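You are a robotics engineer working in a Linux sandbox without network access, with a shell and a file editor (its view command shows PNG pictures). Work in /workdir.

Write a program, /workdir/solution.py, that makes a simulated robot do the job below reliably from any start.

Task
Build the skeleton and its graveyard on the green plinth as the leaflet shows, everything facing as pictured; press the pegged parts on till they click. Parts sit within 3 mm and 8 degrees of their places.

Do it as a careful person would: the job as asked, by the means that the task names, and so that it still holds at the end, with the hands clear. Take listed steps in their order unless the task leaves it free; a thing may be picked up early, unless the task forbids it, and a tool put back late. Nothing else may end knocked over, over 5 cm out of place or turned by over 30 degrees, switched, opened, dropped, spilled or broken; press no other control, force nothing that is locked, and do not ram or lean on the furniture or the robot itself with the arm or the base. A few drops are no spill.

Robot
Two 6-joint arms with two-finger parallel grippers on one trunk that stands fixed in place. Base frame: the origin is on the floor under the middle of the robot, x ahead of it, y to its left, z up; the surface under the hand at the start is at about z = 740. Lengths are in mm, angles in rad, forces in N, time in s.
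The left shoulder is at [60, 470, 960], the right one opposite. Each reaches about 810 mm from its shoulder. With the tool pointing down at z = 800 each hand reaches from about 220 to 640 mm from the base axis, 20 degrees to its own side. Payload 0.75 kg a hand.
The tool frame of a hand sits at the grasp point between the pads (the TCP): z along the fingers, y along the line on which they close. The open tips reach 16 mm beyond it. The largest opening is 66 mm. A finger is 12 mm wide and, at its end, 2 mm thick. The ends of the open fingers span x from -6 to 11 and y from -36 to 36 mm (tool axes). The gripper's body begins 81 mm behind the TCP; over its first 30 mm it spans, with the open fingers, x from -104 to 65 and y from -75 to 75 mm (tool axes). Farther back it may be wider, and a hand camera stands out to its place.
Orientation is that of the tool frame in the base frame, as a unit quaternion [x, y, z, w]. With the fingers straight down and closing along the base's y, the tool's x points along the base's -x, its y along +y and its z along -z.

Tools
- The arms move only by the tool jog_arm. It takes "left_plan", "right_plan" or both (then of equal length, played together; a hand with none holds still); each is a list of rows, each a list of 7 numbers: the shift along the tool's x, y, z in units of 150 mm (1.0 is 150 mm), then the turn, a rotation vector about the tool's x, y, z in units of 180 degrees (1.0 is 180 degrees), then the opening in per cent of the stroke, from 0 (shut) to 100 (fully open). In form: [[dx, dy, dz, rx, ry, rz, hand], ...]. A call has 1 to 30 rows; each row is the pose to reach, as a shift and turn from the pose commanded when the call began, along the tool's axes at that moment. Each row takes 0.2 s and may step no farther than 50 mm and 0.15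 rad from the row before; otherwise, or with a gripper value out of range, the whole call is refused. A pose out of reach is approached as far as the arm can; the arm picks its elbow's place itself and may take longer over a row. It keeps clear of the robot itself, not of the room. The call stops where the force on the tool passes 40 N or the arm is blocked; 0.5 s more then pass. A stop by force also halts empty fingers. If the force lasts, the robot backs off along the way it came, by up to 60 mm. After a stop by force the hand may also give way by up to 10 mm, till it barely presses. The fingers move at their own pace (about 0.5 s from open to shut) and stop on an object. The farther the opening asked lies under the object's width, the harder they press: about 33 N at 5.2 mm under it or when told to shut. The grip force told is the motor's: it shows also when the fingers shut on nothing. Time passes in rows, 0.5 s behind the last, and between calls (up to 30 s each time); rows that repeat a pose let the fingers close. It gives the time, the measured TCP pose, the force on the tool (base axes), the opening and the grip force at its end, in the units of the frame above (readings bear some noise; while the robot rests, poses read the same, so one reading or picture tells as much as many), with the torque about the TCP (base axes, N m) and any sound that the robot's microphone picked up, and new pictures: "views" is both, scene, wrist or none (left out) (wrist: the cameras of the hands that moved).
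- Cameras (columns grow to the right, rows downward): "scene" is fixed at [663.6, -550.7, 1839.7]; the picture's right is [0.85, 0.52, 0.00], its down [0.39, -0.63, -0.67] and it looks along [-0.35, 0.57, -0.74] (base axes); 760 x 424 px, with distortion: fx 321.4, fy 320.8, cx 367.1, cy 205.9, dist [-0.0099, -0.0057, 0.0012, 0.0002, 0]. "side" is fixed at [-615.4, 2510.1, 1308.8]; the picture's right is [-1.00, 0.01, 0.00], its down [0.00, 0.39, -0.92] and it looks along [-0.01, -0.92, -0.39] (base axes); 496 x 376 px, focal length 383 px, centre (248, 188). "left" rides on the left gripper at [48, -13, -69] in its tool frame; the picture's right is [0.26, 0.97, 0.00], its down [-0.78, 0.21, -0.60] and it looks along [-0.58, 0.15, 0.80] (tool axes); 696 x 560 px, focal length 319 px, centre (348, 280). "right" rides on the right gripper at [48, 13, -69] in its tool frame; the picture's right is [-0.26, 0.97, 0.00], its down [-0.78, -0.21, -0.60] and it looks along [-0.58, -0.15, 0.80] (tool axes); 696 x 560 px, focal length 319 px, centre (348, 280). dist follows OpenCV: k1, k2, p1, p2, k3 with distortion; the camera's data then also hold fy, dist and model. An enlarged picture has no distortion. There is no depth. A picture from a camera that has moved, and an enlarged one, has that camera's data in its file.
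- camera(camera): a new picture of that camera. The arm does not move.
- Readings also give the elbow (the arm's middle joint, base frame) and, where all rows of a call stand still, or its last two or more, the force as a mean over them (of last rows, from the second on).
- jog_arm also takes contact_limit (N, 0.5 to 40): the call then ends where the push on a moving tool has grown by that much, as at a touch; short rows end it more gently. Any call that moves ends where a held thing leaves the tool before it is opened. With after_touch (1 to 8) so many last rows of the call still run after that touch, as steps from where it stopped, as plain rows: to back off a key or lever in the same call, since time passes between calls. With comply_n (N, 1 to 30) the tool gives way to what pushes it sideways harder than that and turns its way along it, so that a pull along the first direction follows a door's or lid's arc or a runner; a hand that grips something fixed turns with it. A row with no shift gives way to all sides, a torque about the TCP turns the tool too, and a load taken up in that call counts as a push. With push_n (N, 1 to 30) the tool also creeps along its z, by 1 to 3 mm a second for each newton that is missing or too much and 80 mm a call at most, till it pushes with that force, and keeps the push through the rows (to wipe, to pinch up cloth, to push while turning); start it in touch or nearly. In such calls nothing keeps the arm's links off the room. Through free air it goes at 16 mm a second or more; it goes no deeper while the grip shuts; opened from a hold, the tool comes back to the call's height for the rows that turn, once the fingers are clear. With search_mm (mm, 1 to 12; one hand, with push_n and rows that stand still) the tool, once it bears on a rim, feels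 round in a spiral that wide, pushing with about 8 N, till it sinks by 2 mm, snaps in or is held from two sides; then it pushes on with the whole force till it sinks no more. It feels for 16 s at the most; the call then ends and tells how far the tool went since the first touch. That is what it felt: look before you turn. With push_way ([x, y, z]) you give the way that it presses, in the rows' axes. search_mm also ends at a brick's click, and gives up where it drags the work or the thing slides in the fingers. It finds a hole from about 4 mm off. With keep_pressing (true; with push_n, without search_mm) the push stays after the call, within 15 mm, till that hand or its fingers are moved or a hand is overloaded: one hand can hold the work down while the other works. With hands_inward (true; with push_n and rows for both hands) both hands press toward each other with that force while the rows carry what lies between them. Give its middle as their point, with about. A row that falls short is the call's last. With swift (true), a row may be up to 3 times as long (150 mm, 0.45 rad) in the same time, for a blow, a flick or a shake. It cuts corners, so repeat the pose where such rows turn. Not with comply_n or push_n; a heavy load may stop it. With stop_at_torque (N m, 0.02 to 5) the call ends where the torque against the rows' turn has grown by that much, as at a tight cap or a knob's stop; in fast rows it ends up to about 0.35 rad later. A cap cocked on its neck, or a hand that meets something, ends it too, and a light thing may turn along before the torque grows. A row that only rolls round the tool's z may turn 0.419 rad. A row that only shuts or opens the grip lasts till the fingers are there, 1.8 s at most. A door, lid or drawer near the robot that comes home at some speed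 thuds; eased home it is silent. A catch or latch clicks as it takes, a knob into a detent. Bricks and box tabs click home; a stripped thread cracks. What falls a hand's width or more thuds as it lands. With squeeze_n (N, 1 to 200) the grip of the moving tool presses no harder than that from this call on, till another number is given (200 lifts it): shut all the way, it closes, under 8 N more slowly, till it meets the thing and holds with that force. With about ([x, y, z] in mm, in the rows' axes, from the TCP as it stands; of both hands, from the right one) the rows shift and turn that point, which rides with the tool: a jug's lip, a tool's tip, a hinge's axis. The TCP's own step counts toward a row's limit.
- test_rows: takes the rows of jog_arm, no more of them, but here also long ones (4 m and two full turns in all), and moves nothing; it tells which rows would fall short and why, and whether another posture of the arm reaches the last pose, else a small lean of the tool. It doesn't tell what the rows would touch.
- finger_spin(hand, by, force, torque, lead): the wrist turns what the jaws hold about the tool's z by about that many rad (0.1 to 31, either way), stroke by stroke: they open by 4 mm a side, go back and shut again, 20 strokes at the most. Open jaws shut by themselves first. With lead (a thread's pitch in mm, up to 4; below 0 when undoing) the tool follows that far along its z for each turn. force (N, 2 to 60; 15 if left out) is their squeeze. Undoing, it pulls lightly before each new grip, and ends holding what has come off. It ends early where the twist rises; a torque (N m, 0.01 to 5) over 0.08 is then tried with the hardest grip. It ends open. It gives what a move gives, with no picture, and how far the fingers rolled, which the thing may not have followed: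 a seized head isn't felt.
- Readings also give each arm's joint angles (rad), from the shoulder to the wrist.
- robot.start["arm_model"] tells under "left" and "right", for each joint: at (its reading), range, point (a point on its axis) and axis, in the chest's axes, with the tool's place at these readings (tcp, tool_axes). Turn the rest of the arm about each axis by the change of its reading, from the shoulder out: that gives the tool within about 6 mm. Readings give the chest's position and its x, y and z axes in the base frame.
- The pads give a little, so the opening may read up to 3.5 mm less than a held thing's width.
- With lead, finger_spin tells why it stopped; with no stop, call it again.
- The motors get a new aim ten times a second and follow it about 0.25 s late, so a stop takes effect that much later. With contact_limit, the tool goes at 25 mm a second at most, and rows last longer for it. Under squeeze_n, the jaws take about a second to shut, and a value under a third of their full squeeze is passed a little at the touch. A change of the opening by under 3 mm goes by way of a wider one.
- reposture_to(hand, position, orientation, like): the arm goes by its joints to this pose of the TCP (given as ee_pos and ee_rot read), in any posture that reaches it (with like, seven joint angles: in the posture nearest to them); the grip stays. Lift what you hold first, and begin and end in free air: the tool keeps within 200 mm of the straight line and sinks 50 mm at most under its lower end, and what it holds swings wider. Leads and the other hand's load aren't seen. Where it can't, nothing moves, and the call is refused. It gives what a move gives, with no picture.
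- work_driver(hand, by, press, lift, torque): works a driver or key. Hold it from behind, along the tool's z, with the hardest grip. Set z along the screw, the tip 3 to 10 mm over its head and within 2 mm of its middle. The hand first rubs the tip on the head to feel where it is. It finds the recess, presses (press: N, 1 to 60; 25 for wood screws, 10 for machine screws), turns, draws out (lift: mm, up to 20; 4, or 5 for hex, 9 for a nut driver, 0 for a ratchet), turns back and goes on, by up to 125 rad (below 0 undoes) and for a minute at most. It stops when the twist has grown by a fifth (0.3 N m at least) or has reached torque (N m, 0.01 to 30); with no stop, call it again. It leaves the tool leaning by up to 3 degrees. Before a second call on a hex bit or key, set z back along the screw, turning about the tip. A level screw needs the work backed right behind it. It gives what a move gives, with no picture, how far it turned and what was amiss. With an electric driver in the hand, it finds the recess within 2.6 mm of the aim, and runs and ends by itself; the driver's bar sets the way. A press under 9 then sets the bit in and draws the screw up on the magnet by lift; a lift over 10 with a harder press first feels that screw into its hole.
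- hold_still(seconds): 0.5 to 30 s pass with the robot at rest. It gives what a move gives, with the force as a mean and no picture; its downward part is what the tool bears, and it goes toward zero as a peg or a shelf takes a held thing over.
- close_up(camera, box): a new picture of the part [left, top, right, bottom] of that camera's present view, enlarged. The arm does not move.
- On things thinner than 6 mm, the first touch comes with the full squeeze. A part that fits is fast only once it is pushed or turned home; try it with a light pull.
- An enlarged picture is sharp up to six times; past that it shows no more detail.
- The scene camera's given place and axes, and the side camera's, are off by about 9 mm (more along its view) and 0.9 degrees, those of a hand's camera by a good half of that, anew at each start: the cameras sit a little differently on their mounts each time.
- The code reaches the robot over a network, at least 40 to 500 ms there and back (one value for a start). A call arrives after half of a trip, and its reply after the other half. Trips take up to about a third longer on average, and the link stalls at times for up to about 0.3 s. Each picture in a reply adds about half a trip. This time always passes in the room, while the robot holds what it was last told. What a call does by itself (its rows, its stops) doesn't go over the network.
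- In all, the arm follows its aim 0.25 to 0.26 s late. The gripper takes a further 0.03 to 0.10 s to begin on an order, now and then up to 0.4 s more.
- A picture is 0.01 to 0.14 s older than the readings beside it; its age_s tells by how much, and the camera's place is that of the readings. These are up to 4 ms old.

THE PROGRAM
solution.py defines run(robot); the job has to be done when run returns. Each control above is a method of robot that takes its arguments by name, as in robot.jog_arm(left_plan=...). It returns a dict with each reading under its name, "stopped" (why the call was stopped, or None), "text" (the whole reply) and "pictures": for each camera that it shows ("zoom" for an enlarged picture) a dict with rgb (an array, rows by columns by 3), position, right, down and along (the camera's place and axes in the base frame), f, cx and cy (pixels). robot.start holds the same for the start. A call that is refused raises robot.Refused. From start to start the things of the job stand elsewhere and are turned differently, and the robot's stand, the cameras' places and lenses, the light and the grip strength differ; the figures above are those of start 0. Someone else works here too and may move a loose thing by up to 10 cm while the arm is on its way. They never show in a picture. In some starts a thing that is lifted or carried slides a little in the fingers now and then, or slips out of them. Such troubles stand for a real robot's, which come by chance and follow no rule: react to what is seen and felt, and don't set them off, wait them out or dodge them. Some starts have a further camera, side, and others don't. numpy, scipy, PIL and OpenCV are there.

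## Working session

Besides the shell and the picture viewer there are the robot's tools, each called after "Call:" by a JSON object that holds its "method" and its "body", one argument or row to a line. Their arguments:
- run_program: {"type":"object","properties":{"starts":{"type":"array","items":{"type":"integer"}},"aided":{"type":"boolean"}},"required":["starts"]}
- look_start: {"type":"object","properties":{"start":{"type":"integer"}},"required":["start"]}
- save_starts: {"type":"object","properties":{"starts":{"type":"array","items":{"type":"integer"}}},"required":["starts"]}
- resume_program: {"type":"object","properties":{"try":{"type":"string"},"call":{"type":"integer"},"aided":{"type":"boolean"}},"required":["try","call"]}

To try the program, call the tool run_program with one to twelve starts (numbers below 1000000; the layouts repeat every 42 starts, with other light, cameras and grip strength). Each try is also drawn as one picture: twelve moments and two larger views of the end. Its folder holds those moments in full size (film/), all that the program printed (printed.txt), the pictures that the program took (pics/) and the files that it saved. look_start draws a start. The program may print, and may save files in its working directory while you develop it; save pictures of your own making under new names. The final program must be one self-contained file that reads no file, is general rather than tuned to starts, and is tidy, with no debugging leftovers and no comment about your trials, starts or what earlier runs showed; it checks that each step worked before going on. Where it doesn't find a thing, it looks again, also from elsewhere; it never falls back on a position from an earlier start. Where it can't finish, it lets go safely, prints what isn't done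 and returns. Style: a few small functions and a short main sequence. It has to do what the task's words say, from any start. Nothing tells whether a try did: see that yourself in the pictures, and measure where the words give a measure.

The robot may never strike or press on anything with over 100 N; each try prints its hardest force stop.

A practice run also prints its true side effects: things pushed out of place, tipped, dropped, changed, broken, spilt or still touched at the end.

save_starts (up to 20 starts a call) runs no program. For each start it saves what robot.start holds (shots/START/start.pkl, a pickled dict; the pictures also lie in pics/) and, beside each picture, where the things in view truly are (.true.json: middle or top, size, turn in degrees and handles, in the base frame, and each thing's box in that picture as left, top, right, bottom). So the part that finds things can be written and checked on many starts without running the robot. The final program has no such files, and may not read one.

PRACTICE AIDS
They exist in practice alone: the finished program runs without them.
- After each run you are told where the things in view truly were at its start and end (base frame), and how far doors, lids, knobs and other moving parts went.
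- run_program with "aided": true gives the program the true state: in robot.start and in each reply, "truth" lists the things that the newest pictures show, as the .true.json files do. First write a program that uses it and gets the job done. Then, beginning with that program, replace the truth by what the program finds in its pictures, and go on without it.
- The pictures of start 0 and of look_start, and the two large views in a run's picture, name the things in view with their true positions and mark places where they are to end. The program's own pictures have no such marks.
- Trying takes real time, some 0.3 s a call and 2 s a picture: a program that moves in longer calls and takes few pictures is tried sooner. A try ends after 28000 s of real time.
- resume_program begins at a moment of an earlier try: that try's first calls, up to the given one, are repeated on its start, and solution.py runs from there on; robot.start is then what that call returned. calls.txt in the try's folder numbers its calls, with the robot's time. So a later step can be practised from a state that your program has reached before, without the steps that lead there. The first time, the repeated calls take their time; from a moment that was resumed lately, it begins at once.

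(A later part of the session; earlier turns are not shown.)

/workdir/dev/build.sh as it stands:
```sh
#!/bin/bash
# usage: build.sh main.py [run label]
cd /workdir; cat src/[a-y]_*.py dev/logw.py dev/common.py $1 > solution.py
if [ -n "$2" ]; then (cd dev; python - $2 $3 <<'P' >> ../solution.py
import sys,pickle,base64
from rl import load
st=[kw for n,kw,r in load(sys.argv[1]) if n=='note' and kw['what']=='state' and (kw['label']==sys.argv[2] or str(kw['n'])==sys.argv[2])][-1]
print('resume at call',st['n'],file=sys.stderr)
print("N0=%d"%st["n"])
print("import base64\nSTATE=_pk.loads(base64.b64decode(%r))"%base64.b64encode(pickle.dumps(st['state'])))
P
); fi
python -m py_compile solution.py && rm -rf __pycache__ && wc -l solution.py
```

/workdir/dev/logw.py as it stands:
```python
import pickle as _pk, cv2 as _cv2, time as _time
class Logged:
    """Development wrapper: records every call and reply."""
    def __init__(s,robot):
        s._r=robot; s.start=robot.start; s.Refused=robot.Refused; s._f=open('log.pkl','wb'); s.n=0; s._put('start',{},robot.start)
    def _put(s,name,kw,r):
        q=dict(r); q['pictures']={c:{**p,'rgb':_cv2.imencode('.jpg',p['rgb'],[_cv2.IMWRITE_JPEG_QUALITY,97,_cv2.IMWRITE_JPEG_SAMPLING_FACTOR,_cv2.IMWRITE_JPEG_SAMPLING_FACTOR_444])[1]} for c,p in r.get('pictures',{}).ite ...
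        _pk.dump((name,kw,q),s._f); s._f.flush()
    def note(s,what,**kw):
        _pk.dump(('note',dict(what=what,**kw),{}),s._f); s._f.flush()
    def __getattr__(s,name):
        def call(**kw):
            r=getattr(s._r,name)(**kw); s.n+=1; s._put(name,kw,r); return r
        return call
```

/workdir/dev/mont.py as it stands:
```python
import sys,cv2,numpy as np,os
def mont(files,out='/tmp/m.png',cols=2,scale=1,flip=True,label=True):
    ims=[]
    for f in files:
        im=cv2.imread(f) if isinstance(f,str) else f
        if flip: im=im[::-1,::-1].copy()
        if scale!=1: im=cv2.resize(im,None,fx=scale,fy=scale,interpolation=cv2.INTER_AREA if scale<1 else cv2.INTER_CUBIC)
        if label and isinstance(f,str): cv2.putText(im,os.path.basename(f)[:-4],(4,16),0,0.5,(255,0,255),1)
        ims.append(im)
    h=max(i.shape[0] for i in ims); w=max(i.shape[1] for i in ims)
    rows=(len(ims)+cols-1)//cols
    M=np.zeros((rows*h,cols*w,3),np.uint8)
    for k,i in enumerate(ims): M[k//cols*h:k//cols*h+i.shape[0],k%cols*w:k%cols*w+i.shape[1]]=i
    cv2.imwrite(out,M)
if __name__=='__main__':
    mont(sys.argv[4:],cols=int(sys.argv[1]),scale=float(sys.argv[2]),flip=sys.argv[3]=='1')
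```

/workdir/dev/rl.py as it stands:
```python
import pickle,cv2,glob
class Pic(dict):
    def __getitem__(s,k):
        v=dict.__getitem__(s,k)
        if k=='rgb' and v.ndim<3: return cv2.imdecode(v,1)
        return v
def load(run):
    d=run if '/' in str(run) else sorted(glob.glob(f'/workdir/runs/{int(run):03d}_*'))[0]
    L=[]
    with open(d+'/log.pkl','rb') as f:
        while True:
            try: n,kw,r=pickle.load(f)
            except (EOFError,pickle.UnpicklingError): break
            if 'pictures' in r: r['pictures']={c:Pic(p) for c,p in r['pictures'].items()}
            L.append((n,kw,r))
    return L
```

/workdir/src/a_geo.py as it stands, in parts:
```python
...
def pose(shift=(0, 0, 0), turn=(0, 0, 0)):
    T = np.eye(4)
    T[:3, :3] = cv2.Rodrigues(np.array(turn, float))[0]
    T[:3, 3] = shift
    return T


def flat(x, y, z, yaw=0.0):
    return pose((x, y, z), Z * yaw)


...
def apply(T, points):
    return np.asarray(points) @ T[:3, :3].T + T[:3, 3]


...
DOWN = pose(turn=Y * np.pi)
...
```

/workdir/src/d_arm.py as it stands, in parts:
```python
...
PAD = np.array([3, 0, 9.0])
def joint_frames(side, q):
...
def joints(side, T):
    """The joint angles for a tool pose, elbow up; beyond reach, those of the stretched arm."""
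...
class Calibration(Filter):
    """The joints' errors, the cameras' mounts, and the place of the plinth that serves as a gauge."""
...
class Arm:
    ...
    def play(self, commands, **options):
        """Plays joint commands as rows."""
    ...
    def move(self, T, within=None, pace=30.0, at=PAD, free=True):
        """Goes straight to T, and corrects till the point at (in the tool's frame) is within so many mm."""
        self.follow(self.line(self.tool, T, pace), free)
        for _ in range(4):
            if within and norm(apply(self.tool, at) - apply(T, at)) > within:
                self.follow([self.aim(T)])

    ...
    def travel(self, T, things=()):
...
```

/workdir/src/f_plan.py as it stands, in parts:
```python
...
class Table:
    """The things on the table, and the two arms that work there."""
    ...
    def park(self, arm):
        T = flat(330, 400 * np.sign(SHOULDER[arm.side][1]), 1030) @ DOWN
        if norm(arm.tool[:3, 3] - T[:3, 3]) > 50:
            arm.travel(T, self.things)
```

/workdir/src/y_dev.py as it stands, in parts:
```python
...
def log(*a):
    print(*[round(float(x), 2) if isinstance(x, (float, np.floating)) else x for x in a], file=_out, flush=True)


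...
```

View /tmp/m.png

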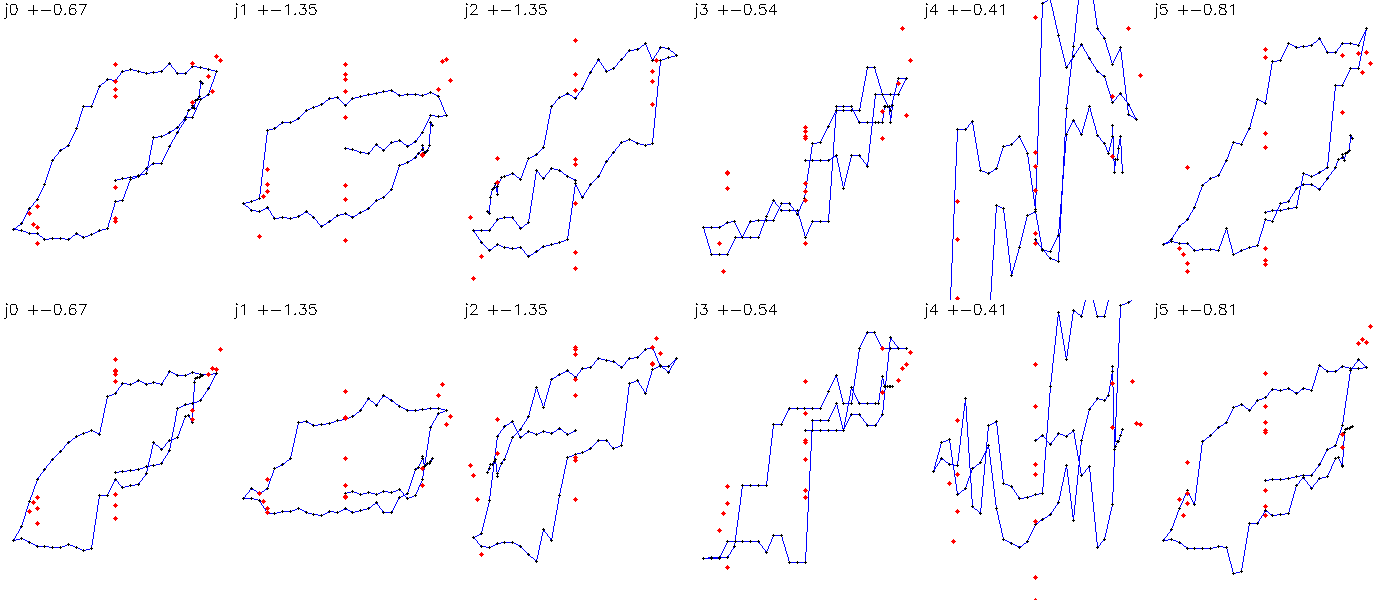

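```bash
cd /workdir/dev; cat > t15.py <<'E'
from lib import *
np.set_printoptions(precision=3,suppress=True,linewidth=220)
L=load('/workdir/runs/019_start0')
rs=[(kw,r) for n,kw,r in L if n=='jog_arm']
print(rs[5][1].keys()); print(rs[5][1]['text'])
for kw,r in rs[2:44]:
    T=pose(r['right_ee_pos']); T[:3,:3]=Rotation.from_quat(r['right_ee_rot']).as_matrix()
    print(r['right_ee_pos'],r['right_ee_rot'],r['right_joint angles'],joints('right',T))
E
python t15.py | cut -c1-220
```

```text
dict_keys(['stopped', 'text', 'clock', 'left_ee_pos', 'left_ee_rot', 'left_contact_force', 'left_wrist_torque', 'left_width', 'left_grip_force', 'left_joint angles', 'left_elbow', 'right_ee_pos', 'right_ee_rot', 'right_c
clock: 16.1
left_ee_pos: [328.4, 400.0, 1033.5]
left_ee_rot: [-0.001, 1.0, -0.003, 0.004]
left_contact_force: [2.1, -0.7, 1.0]
left_wrist_torque: [-0.03, 0.06, 0.02]
left_width: 66.0
left_grip_force: 0.0
left_joint angles: [0.253, -0.269, 0.0, 1.946, 0.003, 1.459, 0.253]
left_elbow: [38.0, 476.0, 1265.2]
right_ee_pos: [330.9, -20.2, 898.6]
right_ee_rot: [-0.001, 1.0, 0.0, -0.001]
right_contact_force: [3.0, 5.7, 0.5]
right_wrist_torque: [-0.09, 0.06, 0.06]
right_width: 66.0
right_grip_force: 0.1
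right_joint angles: [1.028, 0.663, 0.0, 1.114, 0.002, 1.367, 1.025]
right_elbow: [180.1, -272.1, 1159.9]
right joints allow a turn about the tool's z of: [1.92, -4.014]
chest position: [0.1, -0.0, 959.9]
chest axes: [[1.0, 0.0, 0.0], [0.0, 1.0, 0.0], [0.0, 0.0, 1.0]]
[326.4, -133.8, 1046.1] [-0.003, 1.0, -0.008, -0.007] [0.901, 0.255, 0.0, 1.281, 0.002, 1.627, 0.894] [ 0.9   -1.12   1.085  0.001  1.627  0.894]
[330.8, -20.7, 899.1] [-0.001, 1.0, -0.002, -0.002] [1.028, 0.663, 0.0, 1.11, 0.002, 1.372, 1.025] [ 1.028 -0.71   0.914  0.001  1.373  1.026]
[331.0, -20.2, 898.7] [-0.001, 1.0, 0.0, -0.001] [1.028, 0.663, 0.0, 1.114, 0.002, 1.367, 1.025] [ 1.028 -0.712  0.917  0.002  1.366  1.026]
[330.9, -20.2, 898.6] [-0.001, 1.0, 0.0, -0.001] [1.028, 0.663, 0.0, 1.114, 0.002, 1.367, 1.025] [ 1.028 -0.712  0.918  0.002  1.365  1.026]
[330.8, -20.3, 898.6] [-0.001, 1.0, 0.0, -0.001] [1.028, 0.663, 0.0, 1.114, 0.002, 1.367, 1.025] [ 1.028 -0.712  0.919  0.002  1.365  1.026]
[330.7, -20.3, 898.6] [-0.001, 1.0, 0.0, -0.001] [1.028, 0.663, 0.0, 1.114, 0.002, 1.367, 1.025] [ 1.028 -0.712  0.919  0.002  1.365  1.026]
[330.0, -21.2, 898.3] [-0.001, 1.0, -0.003, -0.003] [1.028, 0.663, 0.0, 1.115, 0.002, 1.372, 1.026] [ 1.028 -0.711  0.918  0.002  1.372  1.026]
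[328.6, -21.4, 898.4] [-0.001, 1.0, -0.005, -0.003] [1.031, 0.663, 0.0, 1.114, 0.002, 1.375, 1.028] [ 1.031 -0.712  0.919 -0.     1.375  1.029]
[328.9, -20.0, 900.2] [-0.001, 1.0, -0.003, -0.003] [1.031, 0.663, 0.0, 1.108, 0.002, 1.377, 1.028] [ 1.031 -0.711  0.911  0.002  1.379  1.029]
[328.8, -19.8, 900.3] [-0.001, 1.0, -0.003, -0.003] [1.031, 0.663, 0.0, 1.108, 0.002, 1.377, 1.028] [ 1.032 -0.71   0.91   0.002  1.38   1.029]
[328.9, -19.5, 900.3] [-0.001, 1.0, -0.002, -0.002] [1.031, 0.663, 0.0, 1.108, 0.002, 1.375, 1.03] [ 1.032 -0.711  0.911  0.001  1.376  1.03 ]
[327.8, -18.8, 899.9] [0.003, 1.0, -0.001, -0.004] [1.031, 0.665, 0.0, 1.107, 0.007, 1.375, 1.035] [ 1.033 -0.71   0.912  0.006  1.376  1.038]
[327.9, -18.6, 899.2] [0.003, 1.0, -0.001, -0.004] [1.033, 0.667, 0.0, 1.107, 0.007, 1.375, 1.035] [ 1.033 -0.709  0.911  0.006  1.374  1.038]
[327.5, -18.2, 898.3] [0.003, 1.0, -0.002, -0.004] [1.033, 0.668, 0.0, 1.105, 0.007, 1.375, 1.037] [ 1.034 -0.706  0.909  0.005  1.375  1.039]
[327.3, -17.3, 898.4] [0.003, 1.0, 0.0, -0.004] [1.035, 0.668, 0.0, 1.103, 0.007, 1.374, 1.038] [ 1.035 -0.706  0.909  0.007  1.372  1.039]
[326.5, -16.8, 898.3] [0.004, 1.0, 0.0, -0.004] [1.037, 0.67, 0.0, 1.103, 0.007, 1.374, 1.04] [ 1.037 -0.706  0.909  0.007  1.372  1.043]
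[326.7, -16.7, 897.3] [0.003, 1.0, -0.001, -0.004] [1.037, 0.672, 0.0, 1.103, 0.007, 1.374, 1.04] [ 1.037 -0.703  0.907  0.006  1.372  1.042]
[326.7, -16.5, 897.3] [0.003, 1.0, -0.001, -0.004] [1.037, 0.672, 0.0, 1.101, 0.007, 1.374, 1.04] [ 1.037 -0.703  0.906  0.006  1.373  1.042]
[326.6, -16.6, 897.3] [0.003, 1.0, -0.001, -0.004] [1.037, 0.672, 0.0, 1.101, 0.009, 1.374, 1.04] [ 1.037 -0.703  0.907  0.006  1.372  1.042]
[326.5, -16.7, 897.3] [0.003, 1.0, -0.001, -0.005] [1.037, 0.672, 0.0, 1.101, 0.009, 1.375, 1.04] [ 1.036 -0.703  0.907  0.008  1.374  1.041]
[326.5, -16.7, 897.4] [0.003, 1.0, -0.001, -0.005] [1.037, 0.672, 0.0, 1.101, 0.009, 1.375, 1.04] [ 1.036 -0.703  0.907  0.008  1.374  1.041]
[326.5, -16.9, 897.4] [0.003, 1.0, -0.002, -0.004] [1.037, 0.672, 0.0, 1.101, 0.007, 1.377, 1.04] [ 1.037 -0.703  0.907  0.005  1.375  1.042]
[326.9, -16.9, 897.4] [0.003, 1.0, -0.002, -0.004] [1.037, 0.672, 0.0, 1.101, 0.005, 1.375, 1.04] [ 1.037 -0.702  0.905  0.005  1.375  1.042]
[326.9, -17.0, 897.3] [0.003, 1.0, -0.002, -0.004] [1.037, 0.672, 0.0, 1.101, 0.005, 1.375, 1.04] [ 1.037 -0.702  0.906  0.005  1.375  1.042]
[326.9, -17.1, 897.2] [0.003, 1.0, -0.002, -0.004] [1.037, 0.672, 0.0, 1.103, 0.005, 1.375, 1.04] [ 1.036 -0.703  0.907  0.005  1.374  1.041]
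[326.8, -17.5, 897.2] [0.003, 1.0, -0.003, -0.004] [1.037, 0.672, 0.0, 1.103, 0.005, 1.375, 1.04] [ 1.037 -0.703  0.907  0.004  1.376  1.042]
[326.7, -17.9, 897.3] [0.002, 1.0, -0.004, -0.004] [1.037, 0.672, 0.0, 1.103, 0.005, 1.377, 1.04] [ 1.037 -0.703  0.907  0.003  1.378  1.04 ]
[326.7, -18.0, 897.3] [0.002, 1.0, -0.004, -0.004] [1.037, 0.672, 0.0, 1.103, 0.005, 1.377, 1.04] [ 1.037 -0.704  0.908  0.003  1.377  1.04 ]
[327.5, -18.8, 895.2] [0.0, 1.0, -0.004, -0.002] [1.037, 0.672, 0.0, 1.11, 0.0, 1.37, 1.035] [ 1.036 -0.705  0.917 -0.001  1.367  1.036]
[327.6, -18.9, 895.2] [0.0, 1.0, -0.005, -0.002] [1.037, 0.672, 0.0, 1.112, -0.002, 1.37, 1.035] [ 1.036 -0.703  0.915 -0.002  1.37   1.036]
[327.4, -19.6, 894.7] [-0.001, 1.0, -0.006, -0.003] [1.035, 0.67, 0.0, 1.114, -0.002, 1.37, 1.033] [ 1.035 -0.704  0.917 -0.001  1.371  1.034]
[328.0, -20.2, 894.8] [-0.001, 1.0, -0.006, -0.003] [1.035, 0.67, 0.0, 1.114, -0.002, 1.37, 1.031] [ 1.034 -0.704  0.918 -0.001  1.37   1.032]
[327.9, -20.8, 894.4] [-0.001, 1.0, -0.007, -0.003] [1.033, 0.67, 0.0, 1.117, -0.002, 1.37, 1.031] [ 1.034 -0.705  0.921 -0.002  1.37   1.032]
[328.6, -21.4, 894.2] [-0.001, 1.0, -0.007, -0.003] [1.031, 0.668, 0.0, 1.117, -0.002, 1.37, 1.03] [ 1.032 -0.705  0.922 -0.002  1.369  1.031]
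[329.1, -22.0, 894.4] [-0.001, 1.0, -0.007, -0.003] [1.031, 0.668, 0.0, 1.119, -0.002, 1.37, 1.028] [ 1.031 -0.707  0.924 -0.002  1.369  1.029]
[329.2, -22.2, 894.6] [-0.001, 1.0, -0.007, -0.003] [1.03, 0.668, 0.0, 1.119, -0.002, 1.37, 1.028] [ 1.03  -0.707  0.924 -0.002  1.369  1.029]
[329.6, -22.8, 894.8] [-0.001, 1.0, -0.008, -0.003] [1.03, 0.668, 0.0, 1.119, -0.002, 1.372, 1.026] [ 1.029 -0.707  0.923 -0.003  1.372  1.028]
[330.4, -23.0, 895.4] [-0.001, 1.0, -0.007, -0.003] [1.028, 0.667, 0.0, 1.119, -0.002, 1.372, 1.025] [ 1.028 -0.708  0.923 -0.002  1.371  1.026]
[330.9, -23.4, 895.5] [-0.001, 1.0, -0.007, -0.003] [1.026, 0.667, 0.0, 1.121, -0.002, 1.372, 1.025] [ 1.026 -0.709  0.923 -0.002  1.371  1.025]
[330.8, -24.4, 897.3] [-0.001, 1.0, -0.004, -0.001] [1.026, 0.656, 0.0, 1.131, -0.003, 1.363, 1.025] [ 1.026 -0.72   0.937 -0.003  1.362  1.024]
[331.3, -24.8, 897.4] [-0.001, 1.0, -0.004, -0.001] [1.025, 0.656, 0.0, 1.131, -0.003, 1.363, 1.023] [ 1.024 -0.72   0.937 -0.003  1.362  1.023]
[331.5, -25.0, 897.5] [-0.001, 1.0, -0.004, -0.001] [1.025, 0.654, 0.0, 1.131, -0.003, 1.363, 1.023] [ 1.024 -0.72   0.937 -0.003  1.362  1.022]
```

```bash
cd /workdir; grep -l "search_mm\|push_n" dev/*.py runs/*/solution.py runs/*/calls.txt 2>/dev/null; grep -h "search_mm\|push_n" runs/*/calls.txt | cut -c1-60 | head; ls runs/021_start0 | head -20; head -5 runs/021_start0/calls.txt | cut -c1-200; cut -c1-170 runs/020_start0/out.txt | grep -v "calibrate\|locate" | tail -70
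```

```text
calls.txt
film
film.png
log.pkl
out.txt
pics
printed.txt
solution.py
1 2.0 s jog_arm
2 3.1 s reposture_to
3 3.5 s test_rows
4 7.3 s jog_arm
5 9.2 s jog_arm
CHECKPOINT pumpkin 450
PUMPKIN
```

```bash
cd /workdir; cat > dev/m7.py <<'E'

def run(robot):
    robot = Logged(robot)
    cal = Calibration(); L, R = (Arm(robot, side, cal) for side in ('left', 'right')); table = Table((L, R))
    table.park(L); rng = np.random.default_rng(1); data = []; res = []
    for place in ((330, -20, 830), (300, -90, 920)):
      R.travel(flat(*place) @ DOWN)
      for name, js, ret, gain in (('j04', [0, 4], 1, .6), ('j34', [3, 4], 1, .6), ('j04n', [0, 4], 0, .6), ('j34n', [3, 4], 0, .6)):
        R.move(flat(*place) @ DOWN)
        band = rad([0.28, 0.74, 0.5, 0.15, 0.2, 0.35]); edge = {1: R.bias + band, -1: R.bias - band}
        def creep(step):
            q, s = R.q, np.sign(step); mid = (edge[1] + edge[-1]) / 2
            rest = np.where(s == 0, R.command if not ret else q + mid, q + step + mid)
            drive = np.where(s == 0, rest, q + step + np.where(s > 0, edge[1], edge[-1]))
            c0 = R.command
            R.play([c0 + (drive - c0) * k for k in (.5, .8, .93, 1, 1)] + ([rest] if ret else []))
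            short = step - (R.q - q); data.append((name, step, drive - q, R.q - q, c0 - q))
            for k in (1, -1): edge[k] = edge[k] + gain * short * (s == k)
        for trial in range(7):
            p0 = apply(R.tool, PAD); frames = joint_frames(R.side, R.q)[0]
            J = np.transpose([np.cross(a, p0 - o) for o, a in frames]); down = J[:, 1] / -J[2, 1]
            goal = np.r_[np.array(place[:2]) + rng.uniform(-2, 2, 2), p0[2] - 3.5]
            def miss():
                p = apply(R.tool, PAD); return (goal - p - down * (p[2] - goal[2]))[:2]
            for n in range(14):
                m = miss()
                if norm(m) < .45: break
                step = np.zeros(6); step[js] = np.linalg.solve(J[:2, js], m); step *= abs(step) * norm(J, axis=0) > .28
                creep(step)
            e0 = norm(miss()); es = []
            for k in range(12):
                h = apply(R.tool, PAD)[2] - goal[2]
                if h < 0: break
                creep(np.eye(6)[1] * (h + 1) / -J[2, 1]); es.append(norm(miss()))
            log(name, 'calls', n, 'err', e0, 'down calls', k, 'h', h, 'err', np.array(es)); res.append((name, n, e0, k, h, es[-1]))
            for k in range(12):
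                h = apply(R.tool, PAD)[2] - place[2] + 9
                if h > -1: break
                creep(np.eye(6)[1] * h / -J[2, 1])
        log('edges', np.degrees(edge[1]).round(2).tolist(), np.degrees(edge[-1]).round(2).tolist())
    robot.note('data', data=data, res=res)
E
dev/build.sh dev/m7.py
```

```text
1237 solution.py
```

Call:
{"method": "run_program", "body": {
  "starts": [0,42]
}}

```text
start 0: the program ran to its end; ended at 857 s after 412 calls; force stops 0; side effects: none; picture: runs/022_start0/film.png
truly, at the start (base frame, mm): graveyard plinth middle [421.0, -101.0, 771.0], turned -135.0 degrees; gravestone middle [486.0, -260.0, 776.0], turned -90.0 degrees; grave cross middle [486.0, -336.0, 779.0], turned -90.0 degrees; picket fence middle [431.0, -260.0, 766.0], turned -90.0 degrees; picket fence middle [431.0, -336.0, 766.0], turned -90.0 degrees; toy candle middle [388.0, -298.0, 770.0], turned -90.0 degrees; leg bone middle [464.0, 169.0, 767.0], turned 180.0 degrees; arm bone middle [465.0, 93.0, 768.0], turned 180.0 degrees; leg bone middle [464.0, 131.0, 767.0], turned 180.0 degrees; arm bone middle [465.0, 55.0, 768.0], turned 180.0 degrees; grinning pumpkin middle [220.0, -148.0, 755.0], turned 99.0 degrees; raven middle [233.0, -206.0, 757.0], turned 78.0 degrees; pelvis middle [472.0, 232.0, 753.0], turned 179.0 degrees; backbone middle [335.0, 226.0, 758.0], turned -136.0 degrees; ribcage middle [212.0, 63.0, 765.0], turned -77.0 degrees; grinning skull middle [354.0, 86.0, 773.0], turned -74.0 degrees
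truly, at the end (base frame, mm): graveyard plinth middle [421.0, -101.0, 771.0], turned -135.0 degrees; gravestone middle [486.0, -260.0, 776.0], turned -90.0 degrees; grave cross middle [486.0, -336.0, 779.0], turned -90.0 degrees; picket fence middle [431.0, -260.0, 766.0], turned -90.0 degrees; picket fence middle [431.0, -336.0, 766.0], turned -90.0 degrees; toy candle middle [388.0, -298.0, 770.0], turned -90.0 degrees; leg bone middle [464.0, 169.0, 767.0], turned 180.0 degrees; arm bone middle [465.0, 93.0, 768.0], turned 180.0 degrees; leg bone middle [464.0, 131.0, 767.0], turned 180.0 degrees; arm bone middle [465.0, 55.0, 768.0], turned 180.0 degrees; grinning pumpkin middle [220.0, -148.0, 755.0], turned 99.0 degrees; raven middle [233.0, -206.0, 757.0], turned 78.0 degrees; pelvis middle [472.0, 232.0, 753.0], turned 179.0 degrees; backbone middle [335.0, 226.0, 758.0], turned -136.0 degrees; grinning skull middle [354.0, 86.0, 773.0], turned -74.0 degrees; top hat middle [214.0, -291.0, 753.0], turned 161.0 degrees

start 42: the program ran to its end; ended at 692 s after 413 calls; force stops 0; side effects: none; picture: runs/022_start42/film.png
truly, at the start (base frame, mm): graveyard plinth middle [421.0, -101.0, 771.0], turned -135.0 degrees; gravestone middle [486.0, -260.0, 776.0], turned -90.0 degrees; grave cross middle [486.0, -336.0, 779.0], turned -90.0 degrees; picket fence middle [431.0, -260.0, 766.0], turned -90.0 degrees; picket fence middle [431.0, -336.0, 766.0], turned -90.0 degrees; toy candle middle [388.0, -298.0, 770.0], turned -90.0 degrees; leg bone middle [464.0, 169.0, 767.0], turned 180.0 degrees; arm bone middle [465.0, 93.0, 768.0], turned 180.0 degrees; leg bone middle [464.0, 131.0, 767.0], turned 180.0 degrees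; arm bone middle [465.0, 55.0, 768.0], turned 180.0 degrees; grinning pumpkin middle [220.0, -148.0, 755.0], turned 99.0 degrees; raven middle [233.0, -206.0, 757.0], turned 78.0 degrees; pelvis middle [472.0, 232.0, 753.0], turned 179.0 degrees; backbone middle [335.0, 226.0, 758.0], turned -136.0 degrees; ribcage middle [212.0, 63.0, 765.0], turned -77.0 degrees; grinning skull middle [354.0, 86.0, 773.0], turned -74.0 degrees
truly, at the end (base frame, mm): graveyard plinth middle [421.0, -101.0, 771.0], turned -135.0 degrees; gravestone middle [486.0, -260.0, 776.0], turned -90.0 degrees; grave cross middle [486.0, -336.0, 779.0], turned -90.0 degrees; picket fence middle [431.0, -260.0, 766.0], turned -90.0 degrees; picket fence middle [431.0, -336.0, 766.0], turned -90.0 degrees; toy candle middle [388.0, -298.0, 770.0], turned -90.0 degrees; leg bone middle [464.0, 169.0, 767.0], turned 180.0 degrees; arm bone middle [465.0, 93.0, 768.0], turned 180.0 degrees; leg bone middle [464.0, 131.0, 767.0], turned 180.0 degrees; arm bone middle [465.0, 55.0, 768.0], turned 180.0 degrees; grinning pumpkin middle [220.0, -148.0, 755.0], turned 99.0 degrees; raven middle [233.0, -206.0, 757.0], turned 78.0 degrees; pelvis middle [472.0, 232.0, 753.0], turned 179.0 degrees; backbone middle [335.0, 226.0, 758.0], turned -136.0 degrees; ribcage middle [212.0, 63.0, 765.0], turned -77.0 degrees; grinning skull middle [354.0, 86.0, 773.0], turned -74.0 degrees
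```

```bash
cd /workdir/dev; cat > t16.py <<'E'
from lib import *
for run in glob.glob(f'/workdir/runs/{int(sys.argv[1]):03d}_*'):
    n=[kw for n,kw,r in load(run) if n=='note' and kw['what']=='data'][0]
    for name in dict.fromkeys(r[0] for r in n['res']):
        R=np.array([r[1:] for r in n['res'] if r[0]==name]); print(name,'calls',R[:,0].mean().round(1),'max',R[:,0].max(),'down calls',R[:,2].mean().round(1),'h',R[:,3].mean().round(1),'final err',np.sort(R[:,4]).round(1))
E
python t16.py 22; grep edges ../runs/022_*/out.txt
```

```text
j04 calls 4.6 max 13.0 down calls 1.2 h -1.2 final err [0.4 0.5 0.5 0.6 0.8 0.8 0.9 0.9 1.  1.2 1.2 1.3 1.6 1.7]
j34 calls 6.4 max 13.0 down calls 1.1 h -1.4 final err [0.2 0.2 0.3 0.4 0.4 0.4 0.7 0.9 1.2 1.2 1.5 1.7 1.7 2.2]
j04n calls 2.9 max 13.0 down calls 1.2 h -1.4 final err [0.5 0.6 0.7 0.7 0.7 0.8 1.1 1.3 1.4 1.6 1.7 1.8 1.8 2.6]
j34n calls 4.1 max 11.0 down calls 1.1 h -1.8 final err [0.4 0.4 0.4 0.5 0.7 0.8 0.8 0.8 0.8 0.9 1.  1.3 1.4 2.1]
j04 calls 5.3 max 13.0 down calls 1.6 h -1.2 final err [0.2 0.2 0.3 0.4 0.5 0.7 0.8 0.8 0.9 1.2 1.2 1.4 2.1 2.8]
j34 calls 2.9 max 9.0 down calls 1.6 h -1.5 final err [0.1 0.2 0.6 0.6 0.7 0.8 0.8 0.8 0.9 1.2 1.3 1.4 1.7 3.9]
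j04n calls 4.9 max 13.0 down calls 1.1 h -1.2 final err [0.2 0.5 0.6 0.8 1.  1.1 1.2 1.3 1.4 1.4 1.7 2.1 2.2 2.7]
j34n calls 4.5 max 13.0 down calls 1.2 h -1.2 final err [0.4 0.6 0.6 0.7 1.  1.1 1.2 1.3 1.4 1.4 1.6 1.7 1.8 2.6]
../runs/022_start0/out.txt:edges [0.23, -0.46, -0.12, 0.15, 0.12, 0.28] [-0.29, -2.17, -1.12, -0.15, -0.13, -0.42]
../runs/022_start0/out.txt:edges [0.28, -0.4, -0.14, 0.1, 0.33, 0.38] [-0.28, -2.23, -1.14, -0.13, -0.23, -0.32]
../runs/022_start0/out.txt:edges [0.36, -0.68, -0.23, 0.14, 0.24, 0.38] [-0.36, -2.15, -1.23, -0.16, -0.13, -0.32]
../runs/022_start0/out.txt:edges [0.31, -0.46, -0.3, -0.02, 0.24, 0.38] [-0.25, -2.12, -1.3, 0.04, -0.26, -0.32]
../runs/022_start0/out.txt:edges [0.32, -0.39, -0.3, 0.22, 0.05, 0.33] [-0.38, -1.84, -1.3, -0.08, 0.15, -0.37]
../runs/022_start0/out.txt:edges [0.27, -0.42, -0.11, 0.21, -0.04, 0.33] [-0.29, -2.01, -1.11, -0.06, -0.11, -0.37]
../runs/022_start0/out.txt:edges [0.37, -0.35, 0.09, 0.18, 0.11, 0.33] [-0.31, -1.79, -0.91, -0.12, -0.12, -0.37]
../runs/022_start0/out.txt:edges [0.26, -0.34, 0.09, 0.17, 0.11, 0.33] [-0.3, -1.94, -0.91, -0.17, -0.2, -0.37]
../runs/022_start42/out.txt:edges [0.32, -0.46, -0.05, 0.07, -0.07, 0.6] [-0.39, -2.42, -1.05, -0.23, -0.0, -0.1]
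../runs/022_start42/out.txt:edges [0.3, -0.53, 0.07, 0.16, 0.17, 0.31] [-0.26, -2.19, -0.93, -0.26, -0.49, -0.39]
../runs/022_start42/out.txt:edges [0.3, -0.44, 0.08, 0.15, 0.19, 0.42] [-0.24, -2.08, -0.92, -0.15, -0.19, -0.28]
../runs/022_start42/out.txt:edges [0.34, -0.52, -0.01, 0.08, 0.48, 0.42] [-0.22, -2.11, -1.01, -0.18, 0.17, -0.28]
../runs/022_start42/out.txt:edges [0.38, -0.19, -0.21, 0.22, 0.23, 0.28] [-0.21, -1.87, -1.21, -0.08, -0.06, -0.42]
../runs/022_start42/out.txt:edges [0.33, -0.32, -0.29, 0.06, 0.06, 0.32] [-0.23, -1.7, -1.29, -0.3, -0.01, -0.38]
../runs/022_start42/out.txt:edges [0.36, -0.36, -0.24, 0.06, 0.12, 0.49] [-0.23, -1.85, -1.24, -0.24, -0.06, -0.21]
../runs/022_start42/out.txt:edges [0.44, -0.37, -0.25, 0.1, 0.21, 0.49] [-0.12, -1.75, -1.25, -0.14, -0.11, -0.21]
```

```bash
cd /workdir/dev; cat > t17.py <<'E'
from lib import *
n=[kw for n,kw,r in load('/workdir/runs/022_start0') if n=='note' and kw['what']=='data'][0]
for name,step,lead,moved,c0 in n['data'][:75]:
    print(name,np.degrees(step)[[0,1,4]],'lead',np.degrees(lead)[[0,1,2,4]],'moved',np.degrees(moved))
E
python t17.py
```

```text
j04 [-0.2   0.   -1.43] lead [-0.46 -1.35 -0.62 -1.57] moved [-0.12 -0.05 -0.26  0.15 -1.48 -0.07]
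j04 [-0.13  0.    0.35] lead [-0.44 -1.35 -0.62  0.61] moved [-0.02  0.06 -0.13 -0.02  0.33 -0.01]
j04 [-0.11  0.    0.17] lead [-0.48 -1.35 -0.62  0.44] moved [-0.03 -0.06  0.   -0.09  0.41  0.  ]
j04 [-0.04  0.   -0.24] lead [-0.47 -1.35 -0.62 -0.35] moved [-0.15 -0.02  0.05  0.15 -0.48 -0.09]
j04 [0.05 0.   0.18] lead [ 0.35 -1.35 -0.62  0.31] moved [ 0.02 -0.   -0.06 -0.02  0.32 -0.09]
j04 [0.   0.79 0.  ] lead [-0.02  0.17 -0.62  0.04] moved [ 0.02  0.66 -0.04  0.04  0.2   0.  ]
j04 [0.   0.14 0.  ] lead [-0.02 -0.39 -0.62  0.04] moved [ 0.01 -0.06  0.11 -0.11 -0.11  0.05]
j04 [0.   0.14 0.  ] lead [-0.02 -0.28 -0.62  0.04] moved [ 0.01  0.13  0.03 -0.02  0.1   0.01]
j04 [-0.   -0.83 -0.  ] lead [-0.02 -2.93 -0.62  0.04] moved [-0.04 -0.68 -0.09  0.07  0.   -0.06]
j04 [0.19 0.   0.11] lead [ 0.51 -1.3  -0.62  0.16] moved [ 0.14 -0.01 -0.09  0.04  0.26 -0.11]
j04 [0.   0.54 0.  ] lead [-0.01  0.13 -0.62 -0.01] moved [ 0.01  0.55 -0.01  0.08 -0.22 -0.03]
j04 [-0.   -0.59 -0.  ] lead [-0.01 -2.77 -0.62 -0.01] moved [-0.02 -0.54 -0.01  0.04  0.04 -0.03]
j04 [-0.18  0.    0.61] lead [-0.54 -1.31 -0.62  0.57] moved [-0.06 -0.05  0.11  0.17  0.57 -0.12]
j04 [-0.19  0.   -0.09] lead [-0.62 -1.31 -0.62 -0.06] moved [-0.2   0.   -0.03 -0.15 -0.19 -0.03]
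j04 [0.07 0.   0.13] lead [ 0.41 -1.31 -0.62  0.12] moved [-0.01  0.02 -0.32  0.08  0.62 -0.04]
j04 [ 0.04  0.   -0.11] lead [ 0.44 -1.31 -0.62 -0.02] moved [-0.02  0.01 -0.01  0.15 -0.45 -0.08]
j04 [0.   0.   0.35] lead [ 0.   -1.31 -0.62  0.04] moved [ 0.   -0.04  0.05  0.   -0.01  0.  ]
j04 [0.  0.  0.3] lead [ 0.   -1.31 -0.62  0.21] moved [ 0.04 -0.11  0.11 -0.02  0.26  0.05]
j04 [0.   0.71 0.  ] lead [ 0.    0.3  -0.62  0.11] moved [ 0.02  0.54  0.09 -0.07  0.14 -0.07]
j04 [0.   0.12 0.  ] lead [ 0.   -0.19 -0.62  0.11] moved [-0.03  0.15  0.05  0.06  0.37 -0.05]
j04 [-0.   -0.58 -0.  ] lead [ 0.   -2.8  -0.62  0.11] moved [ 0.   -0.58  0.02  0.07 -0.21  0.09]
j04 [-0.23  0.   -0.83] lead [-0.66 -1.27 -0.62 -0.54] moved [-0.38  0.02 -0.08  0.05 -0.45 -0.18]
j04 [ 0.14  0.   -0.3 ] lead [ 0.57 -1.27 -0.62 -0.23] moved [ 0.25  0.    0.01  0.02 -0.27 -0.1 ]
j04 [-0.12  0.   -0.  ] lead [-0.46 -1.27 -0.62 -0.01] moved [-0.16  0.01 -0.11  0.09 -0.26 -0.08]
j04 [0.   0.   0.35] lead [ 0.03 -1.27 -0.62  0.28] moved [-0.   -0.05  0.08  0.   -0.03 -0.  ]
j04 [0.   0.   0.28] lead [ 0.03 -1.27 -0.62  0.44] moved [ 0.   -0.04  0.05  0.   -0.01  0.  ]
j04 [0.   0.   0.23] lead [ 0.03 -1.27 -0.62  0.57] moved [ 0.04  0.07 -0.03 -0.08  0.73  0.07]
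j04 [-0.    0.   -0.46] lead [ 0.03 -1.27 -0.62 -0.4 ] moved [-0.05 -0.08  0.11  0.09 -0.38 -0.08]
j04 [ 0.   0.  -0.2] lead [ 0.03 -1.27 -0.62 -0.2 ] moved [ 0.    0.03 -0.1  -0.    0.07  0.  ]
j04 [ 0.    0.   -0.16] lead [ 0.03 -1.27 -0.62 -0.31] moved [ 0.04 -0.05  0.03 -0.01 -0.4   0.05]
j04 [-0.   0.   0.2] lead [ 0.03 -1.27 -0.62  0.24] moved [0. 0. 0. 0. 0. 0.]
j04 [-0.   0.   0.2] lead [ 0.03 -1.27 -0.62  0.36] moved [ 0.01  0.01  0.03  0.   -0.04  0.01]
j04 [-0.04  0.    0.2 ] lead [-0.35 -1.27 -0.62  0.5 ] moved [-0.05 -0.07  0.12  0.04  0.1  -0.06]
j04 [0.   0.57 0.  ] lead [ 0.03  0.24 -0.62  0.18] moved [ 0.04  0.81 -0.23 -0.07  0.19  0.07]
j04 [-0.   -0.63 -0.  ] lead [ 0.03 -2.85 -0.62  0.18] moved [-0.02 -0.67  0.14  0.09  0.18 -0.05]
j04 [-0.   0.   0.2] lead [ 0.03 -1.33 -0.62  0.56] moved [ 0.01  0.01  0.03 -0.03  0.22  0.02]
j04 [0.   0.47 0.  ] lead [ 0.03 -0.   -0.62  0.17] moved [-0.03  0.3   0.03  0.02  0.08 -0.04]
j04 [0.   0.15 0.  ] lead [ 0.03 -0.22 -0.62  0.17] moved [ 0.07  0.26 -0.07  0.08  0.13  0.04]
j04 [-0.   -0.58 -0.  ] lead [ 0.03 -2.78 -0.62  0.17] moved [-0.09 -0.6   0.16  0.19  0.15 -0.16]
j04 [-0.    0.   -1.17] lead [ 0.03 -1.31 -0.62 -1.19] moved [ 0.03 -0.01 -0.04  0.06 -1.13  0.11]
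j04 [-0.08  0.    0.  ] lead [-0.38 -1.31 -0.62  0.16] moved [-0.09 -0.01 -0.02  0.11  0.09 -0.13]
j04 [0.   0.55 0.  ] lead [ 0.03  0.11 -0.62  0.16] moved [ 0.02  0.51 -0.01  0.02 -0.1   0.  ]
j04 [-0.   -0.53 -0.  ] lead [ 0.03 -2.72 -0.62  0.16] moved [ 0.   -0.49 -0.11 -0.06  0.04  0.03]
j04 [0.18 0.   0.21] lead [ 0.55 -1.31 -0.62  0.56] moved [ 0.37 -0.09  0.16  0.01  0.34 -0.09]
j04 [-0.19  0.   -0.32] lead [-0.49 -1.31 -0.62 -0.36] moved [-0.1   0.08 -0.17  0.06 -0.01  0.11]
j04 [-0.12  0.   -0.11] lead [-0.47 -1.31 -0.62 -0.33] moved [-0.22 -0.13  0.24 -0.1  -0.17 -0.07]
j04 [ 0.14  0.   -0.23] lead [ 0.4  -1.31 -0.62 -0.41] moved [ 0.08 -0.01 -0.07  0.05 -0.43 -0.05]
j04 [0.04 0.   0.28] lead [ 0.33 -1.31 -0.62  0.56] moved [ 0.13  0.01 -0.03 -0.03  0.27  0.03]
j04 [-0.08  0.    0.  ] lead [-0.37 -1.31 -0.62  0.11] moved [-0.08 -0.03 -0.01  0.04  0.2  -0.21]
j04 [-0.    0.   -0.14] lead [-0.03 -1.31 -0.62 -0.21] moved [-0.04  0.07 -0.18  0.09 -0.24 -0.07]
j04 [-0.    0.    0.31] lead [-0.03 -1.31 -0.62  0.59] moved [ 0.01 -0.04  0.12 -0.01  0.58  0.02]
j04 [-0.    0.   -0.42] lead [-0.03 -1.31 -0.62 -0.43] moved [ 0.03  0.03 -0.13 -0.08 -0.21  0.06]
j04 [0.   0.63 0.  ] lead [-0.03  0.22 -0.62 -0.01] moved [-0.04  0.72  0.    0.07  0.27 -0.08]
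j04 [-0.   -0.55 -0.  ] lead [-0.03 -2.76 -0.62 -0.01] moved [ 0.04 -0.6   0.11 -0.06 -0.08  0.06]
j34 [ 0.    0.   -0.44] lead [-0.   -1.38 -0.64 -0.48] moved [ 0.02  0.05 -0.14 -0.74 -0.31  0.07]
j34 [0.   0.52 0.  ] lead [-0.   -0.12 -0.64  0.12] moved [-0.03  0.35 -0.05 -0.    0.36 -0.03]
j34 [0.   0.19 0.  ] lead [-0.   -0.34 -0.64  0.12] moved [ 0.04  0.01  0.07 -0.   -0.07  0.04]
j34 [0.   0.15 0.  ] lead [-0.   -0.28 -0.64  0.12] moved [-0.03  0.06 -0.34  0.02  0.69  0.07]
j34 [0.   0.27 0.  ] lead [-0.   -0.1  -0.64  0.12] moved [ 0.03  0.05 -0.19  0.02  0.55  0.02]
j34 [0.   0.33 0.  ] lead [-0.    0.09 -0.64  0.12] moved [-0.05  0.61 -0.25  0.04  0.47 -0.18]
j34 [-0.   -0.71 -0.  ] lead [-0.   -2.83 -0.64  0.12] moved [ 0.04 -0.61 -0.07 -0.04 -0.14  0.05]
j34 [ 0.    0.   -0.68] lead [-0.   -1.29 -0.64 -0.8 ] moved [ 0.02  0.04 -0.23  0.   -0.48  0.13]
j34 [0.   0.57 0.  ] lead [-0.    0.16 -0.64  0.06] moved [ 0.02  0.36 -0.02 -0.08  0.02  0.05]
j34 [0.   0.22 0.  ] lead [-0.   -0.06 -0.64  0.06] moved [-0.06  0.43  0.14 -0.    0.1  -0.06]
j34 [-0.   -0.84 -0.  ] lead [-0.   -3.02 -0.64  0.06] moved [-0.01 -0.87 -0.25  0.02  0.2  -0.03]
j34 [0.   0.   0.16] lead [-0.   -1.29 -0.64  0.52] moved [ 0.02 -0.11  0.17 -0.06  0.04  0.04]
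j34 [0.   0.51 0.  ] lead [-0.    0.1  -0.64  0.1 ] moved [-0.    0.55 -0.03  0.02 -0.11 -0.01]
j34 [-0.   -0.35 -0.  ] lead [-0.   -2.51 -0.64  0.1 ] moved [-0.   -0.25 -0.04 -0.08 -0.02 -0.09]
j34 [ 0.    0.   -0.35] lead [-0.   -1.33 -0.64 -0.59] moved [ 0.04  0.06 -0.08 -0.66 -0.74  0.05]
j34 [0.   0.   0.49] lead [-0.   -1.33 -0.64  0.92] moved [-0.04 -0.04 -0.02  0.15  0.94 -0.1 ]
j34 [ 0.    0.   -0.44] lead [-0.   -1.33 -0.64 -0.45] moved [ 0.02  0.   -0.06 -0.08 -0.25  0.05]
j34 [ 0.    0.   -0.12] lead [-0.   -1.33 -0.64 -0.24] moved [ 0.02 -0.05  0.02 -0.04 -0.14  0.03]
j34 [0.  0.6 0. ] lead [-0.    0.17 -0.64  0.02] moved [-0.04  0.54 -0.08  0.21  0.32  0.  ]
j34 [-0.   -0.47 -0.  ] lead [-0.   -2.69 -0.64  0.02] moved [ 0.03 -0.43 -0.18 -0.17 -0.02 -0.03]
j34 [ 0.    0.   -0.43] lead [-0.   -1.32 -0.64 -0.54] moved [-0.01 -0.02  0.14  0.76 -0.62  0.07]
```

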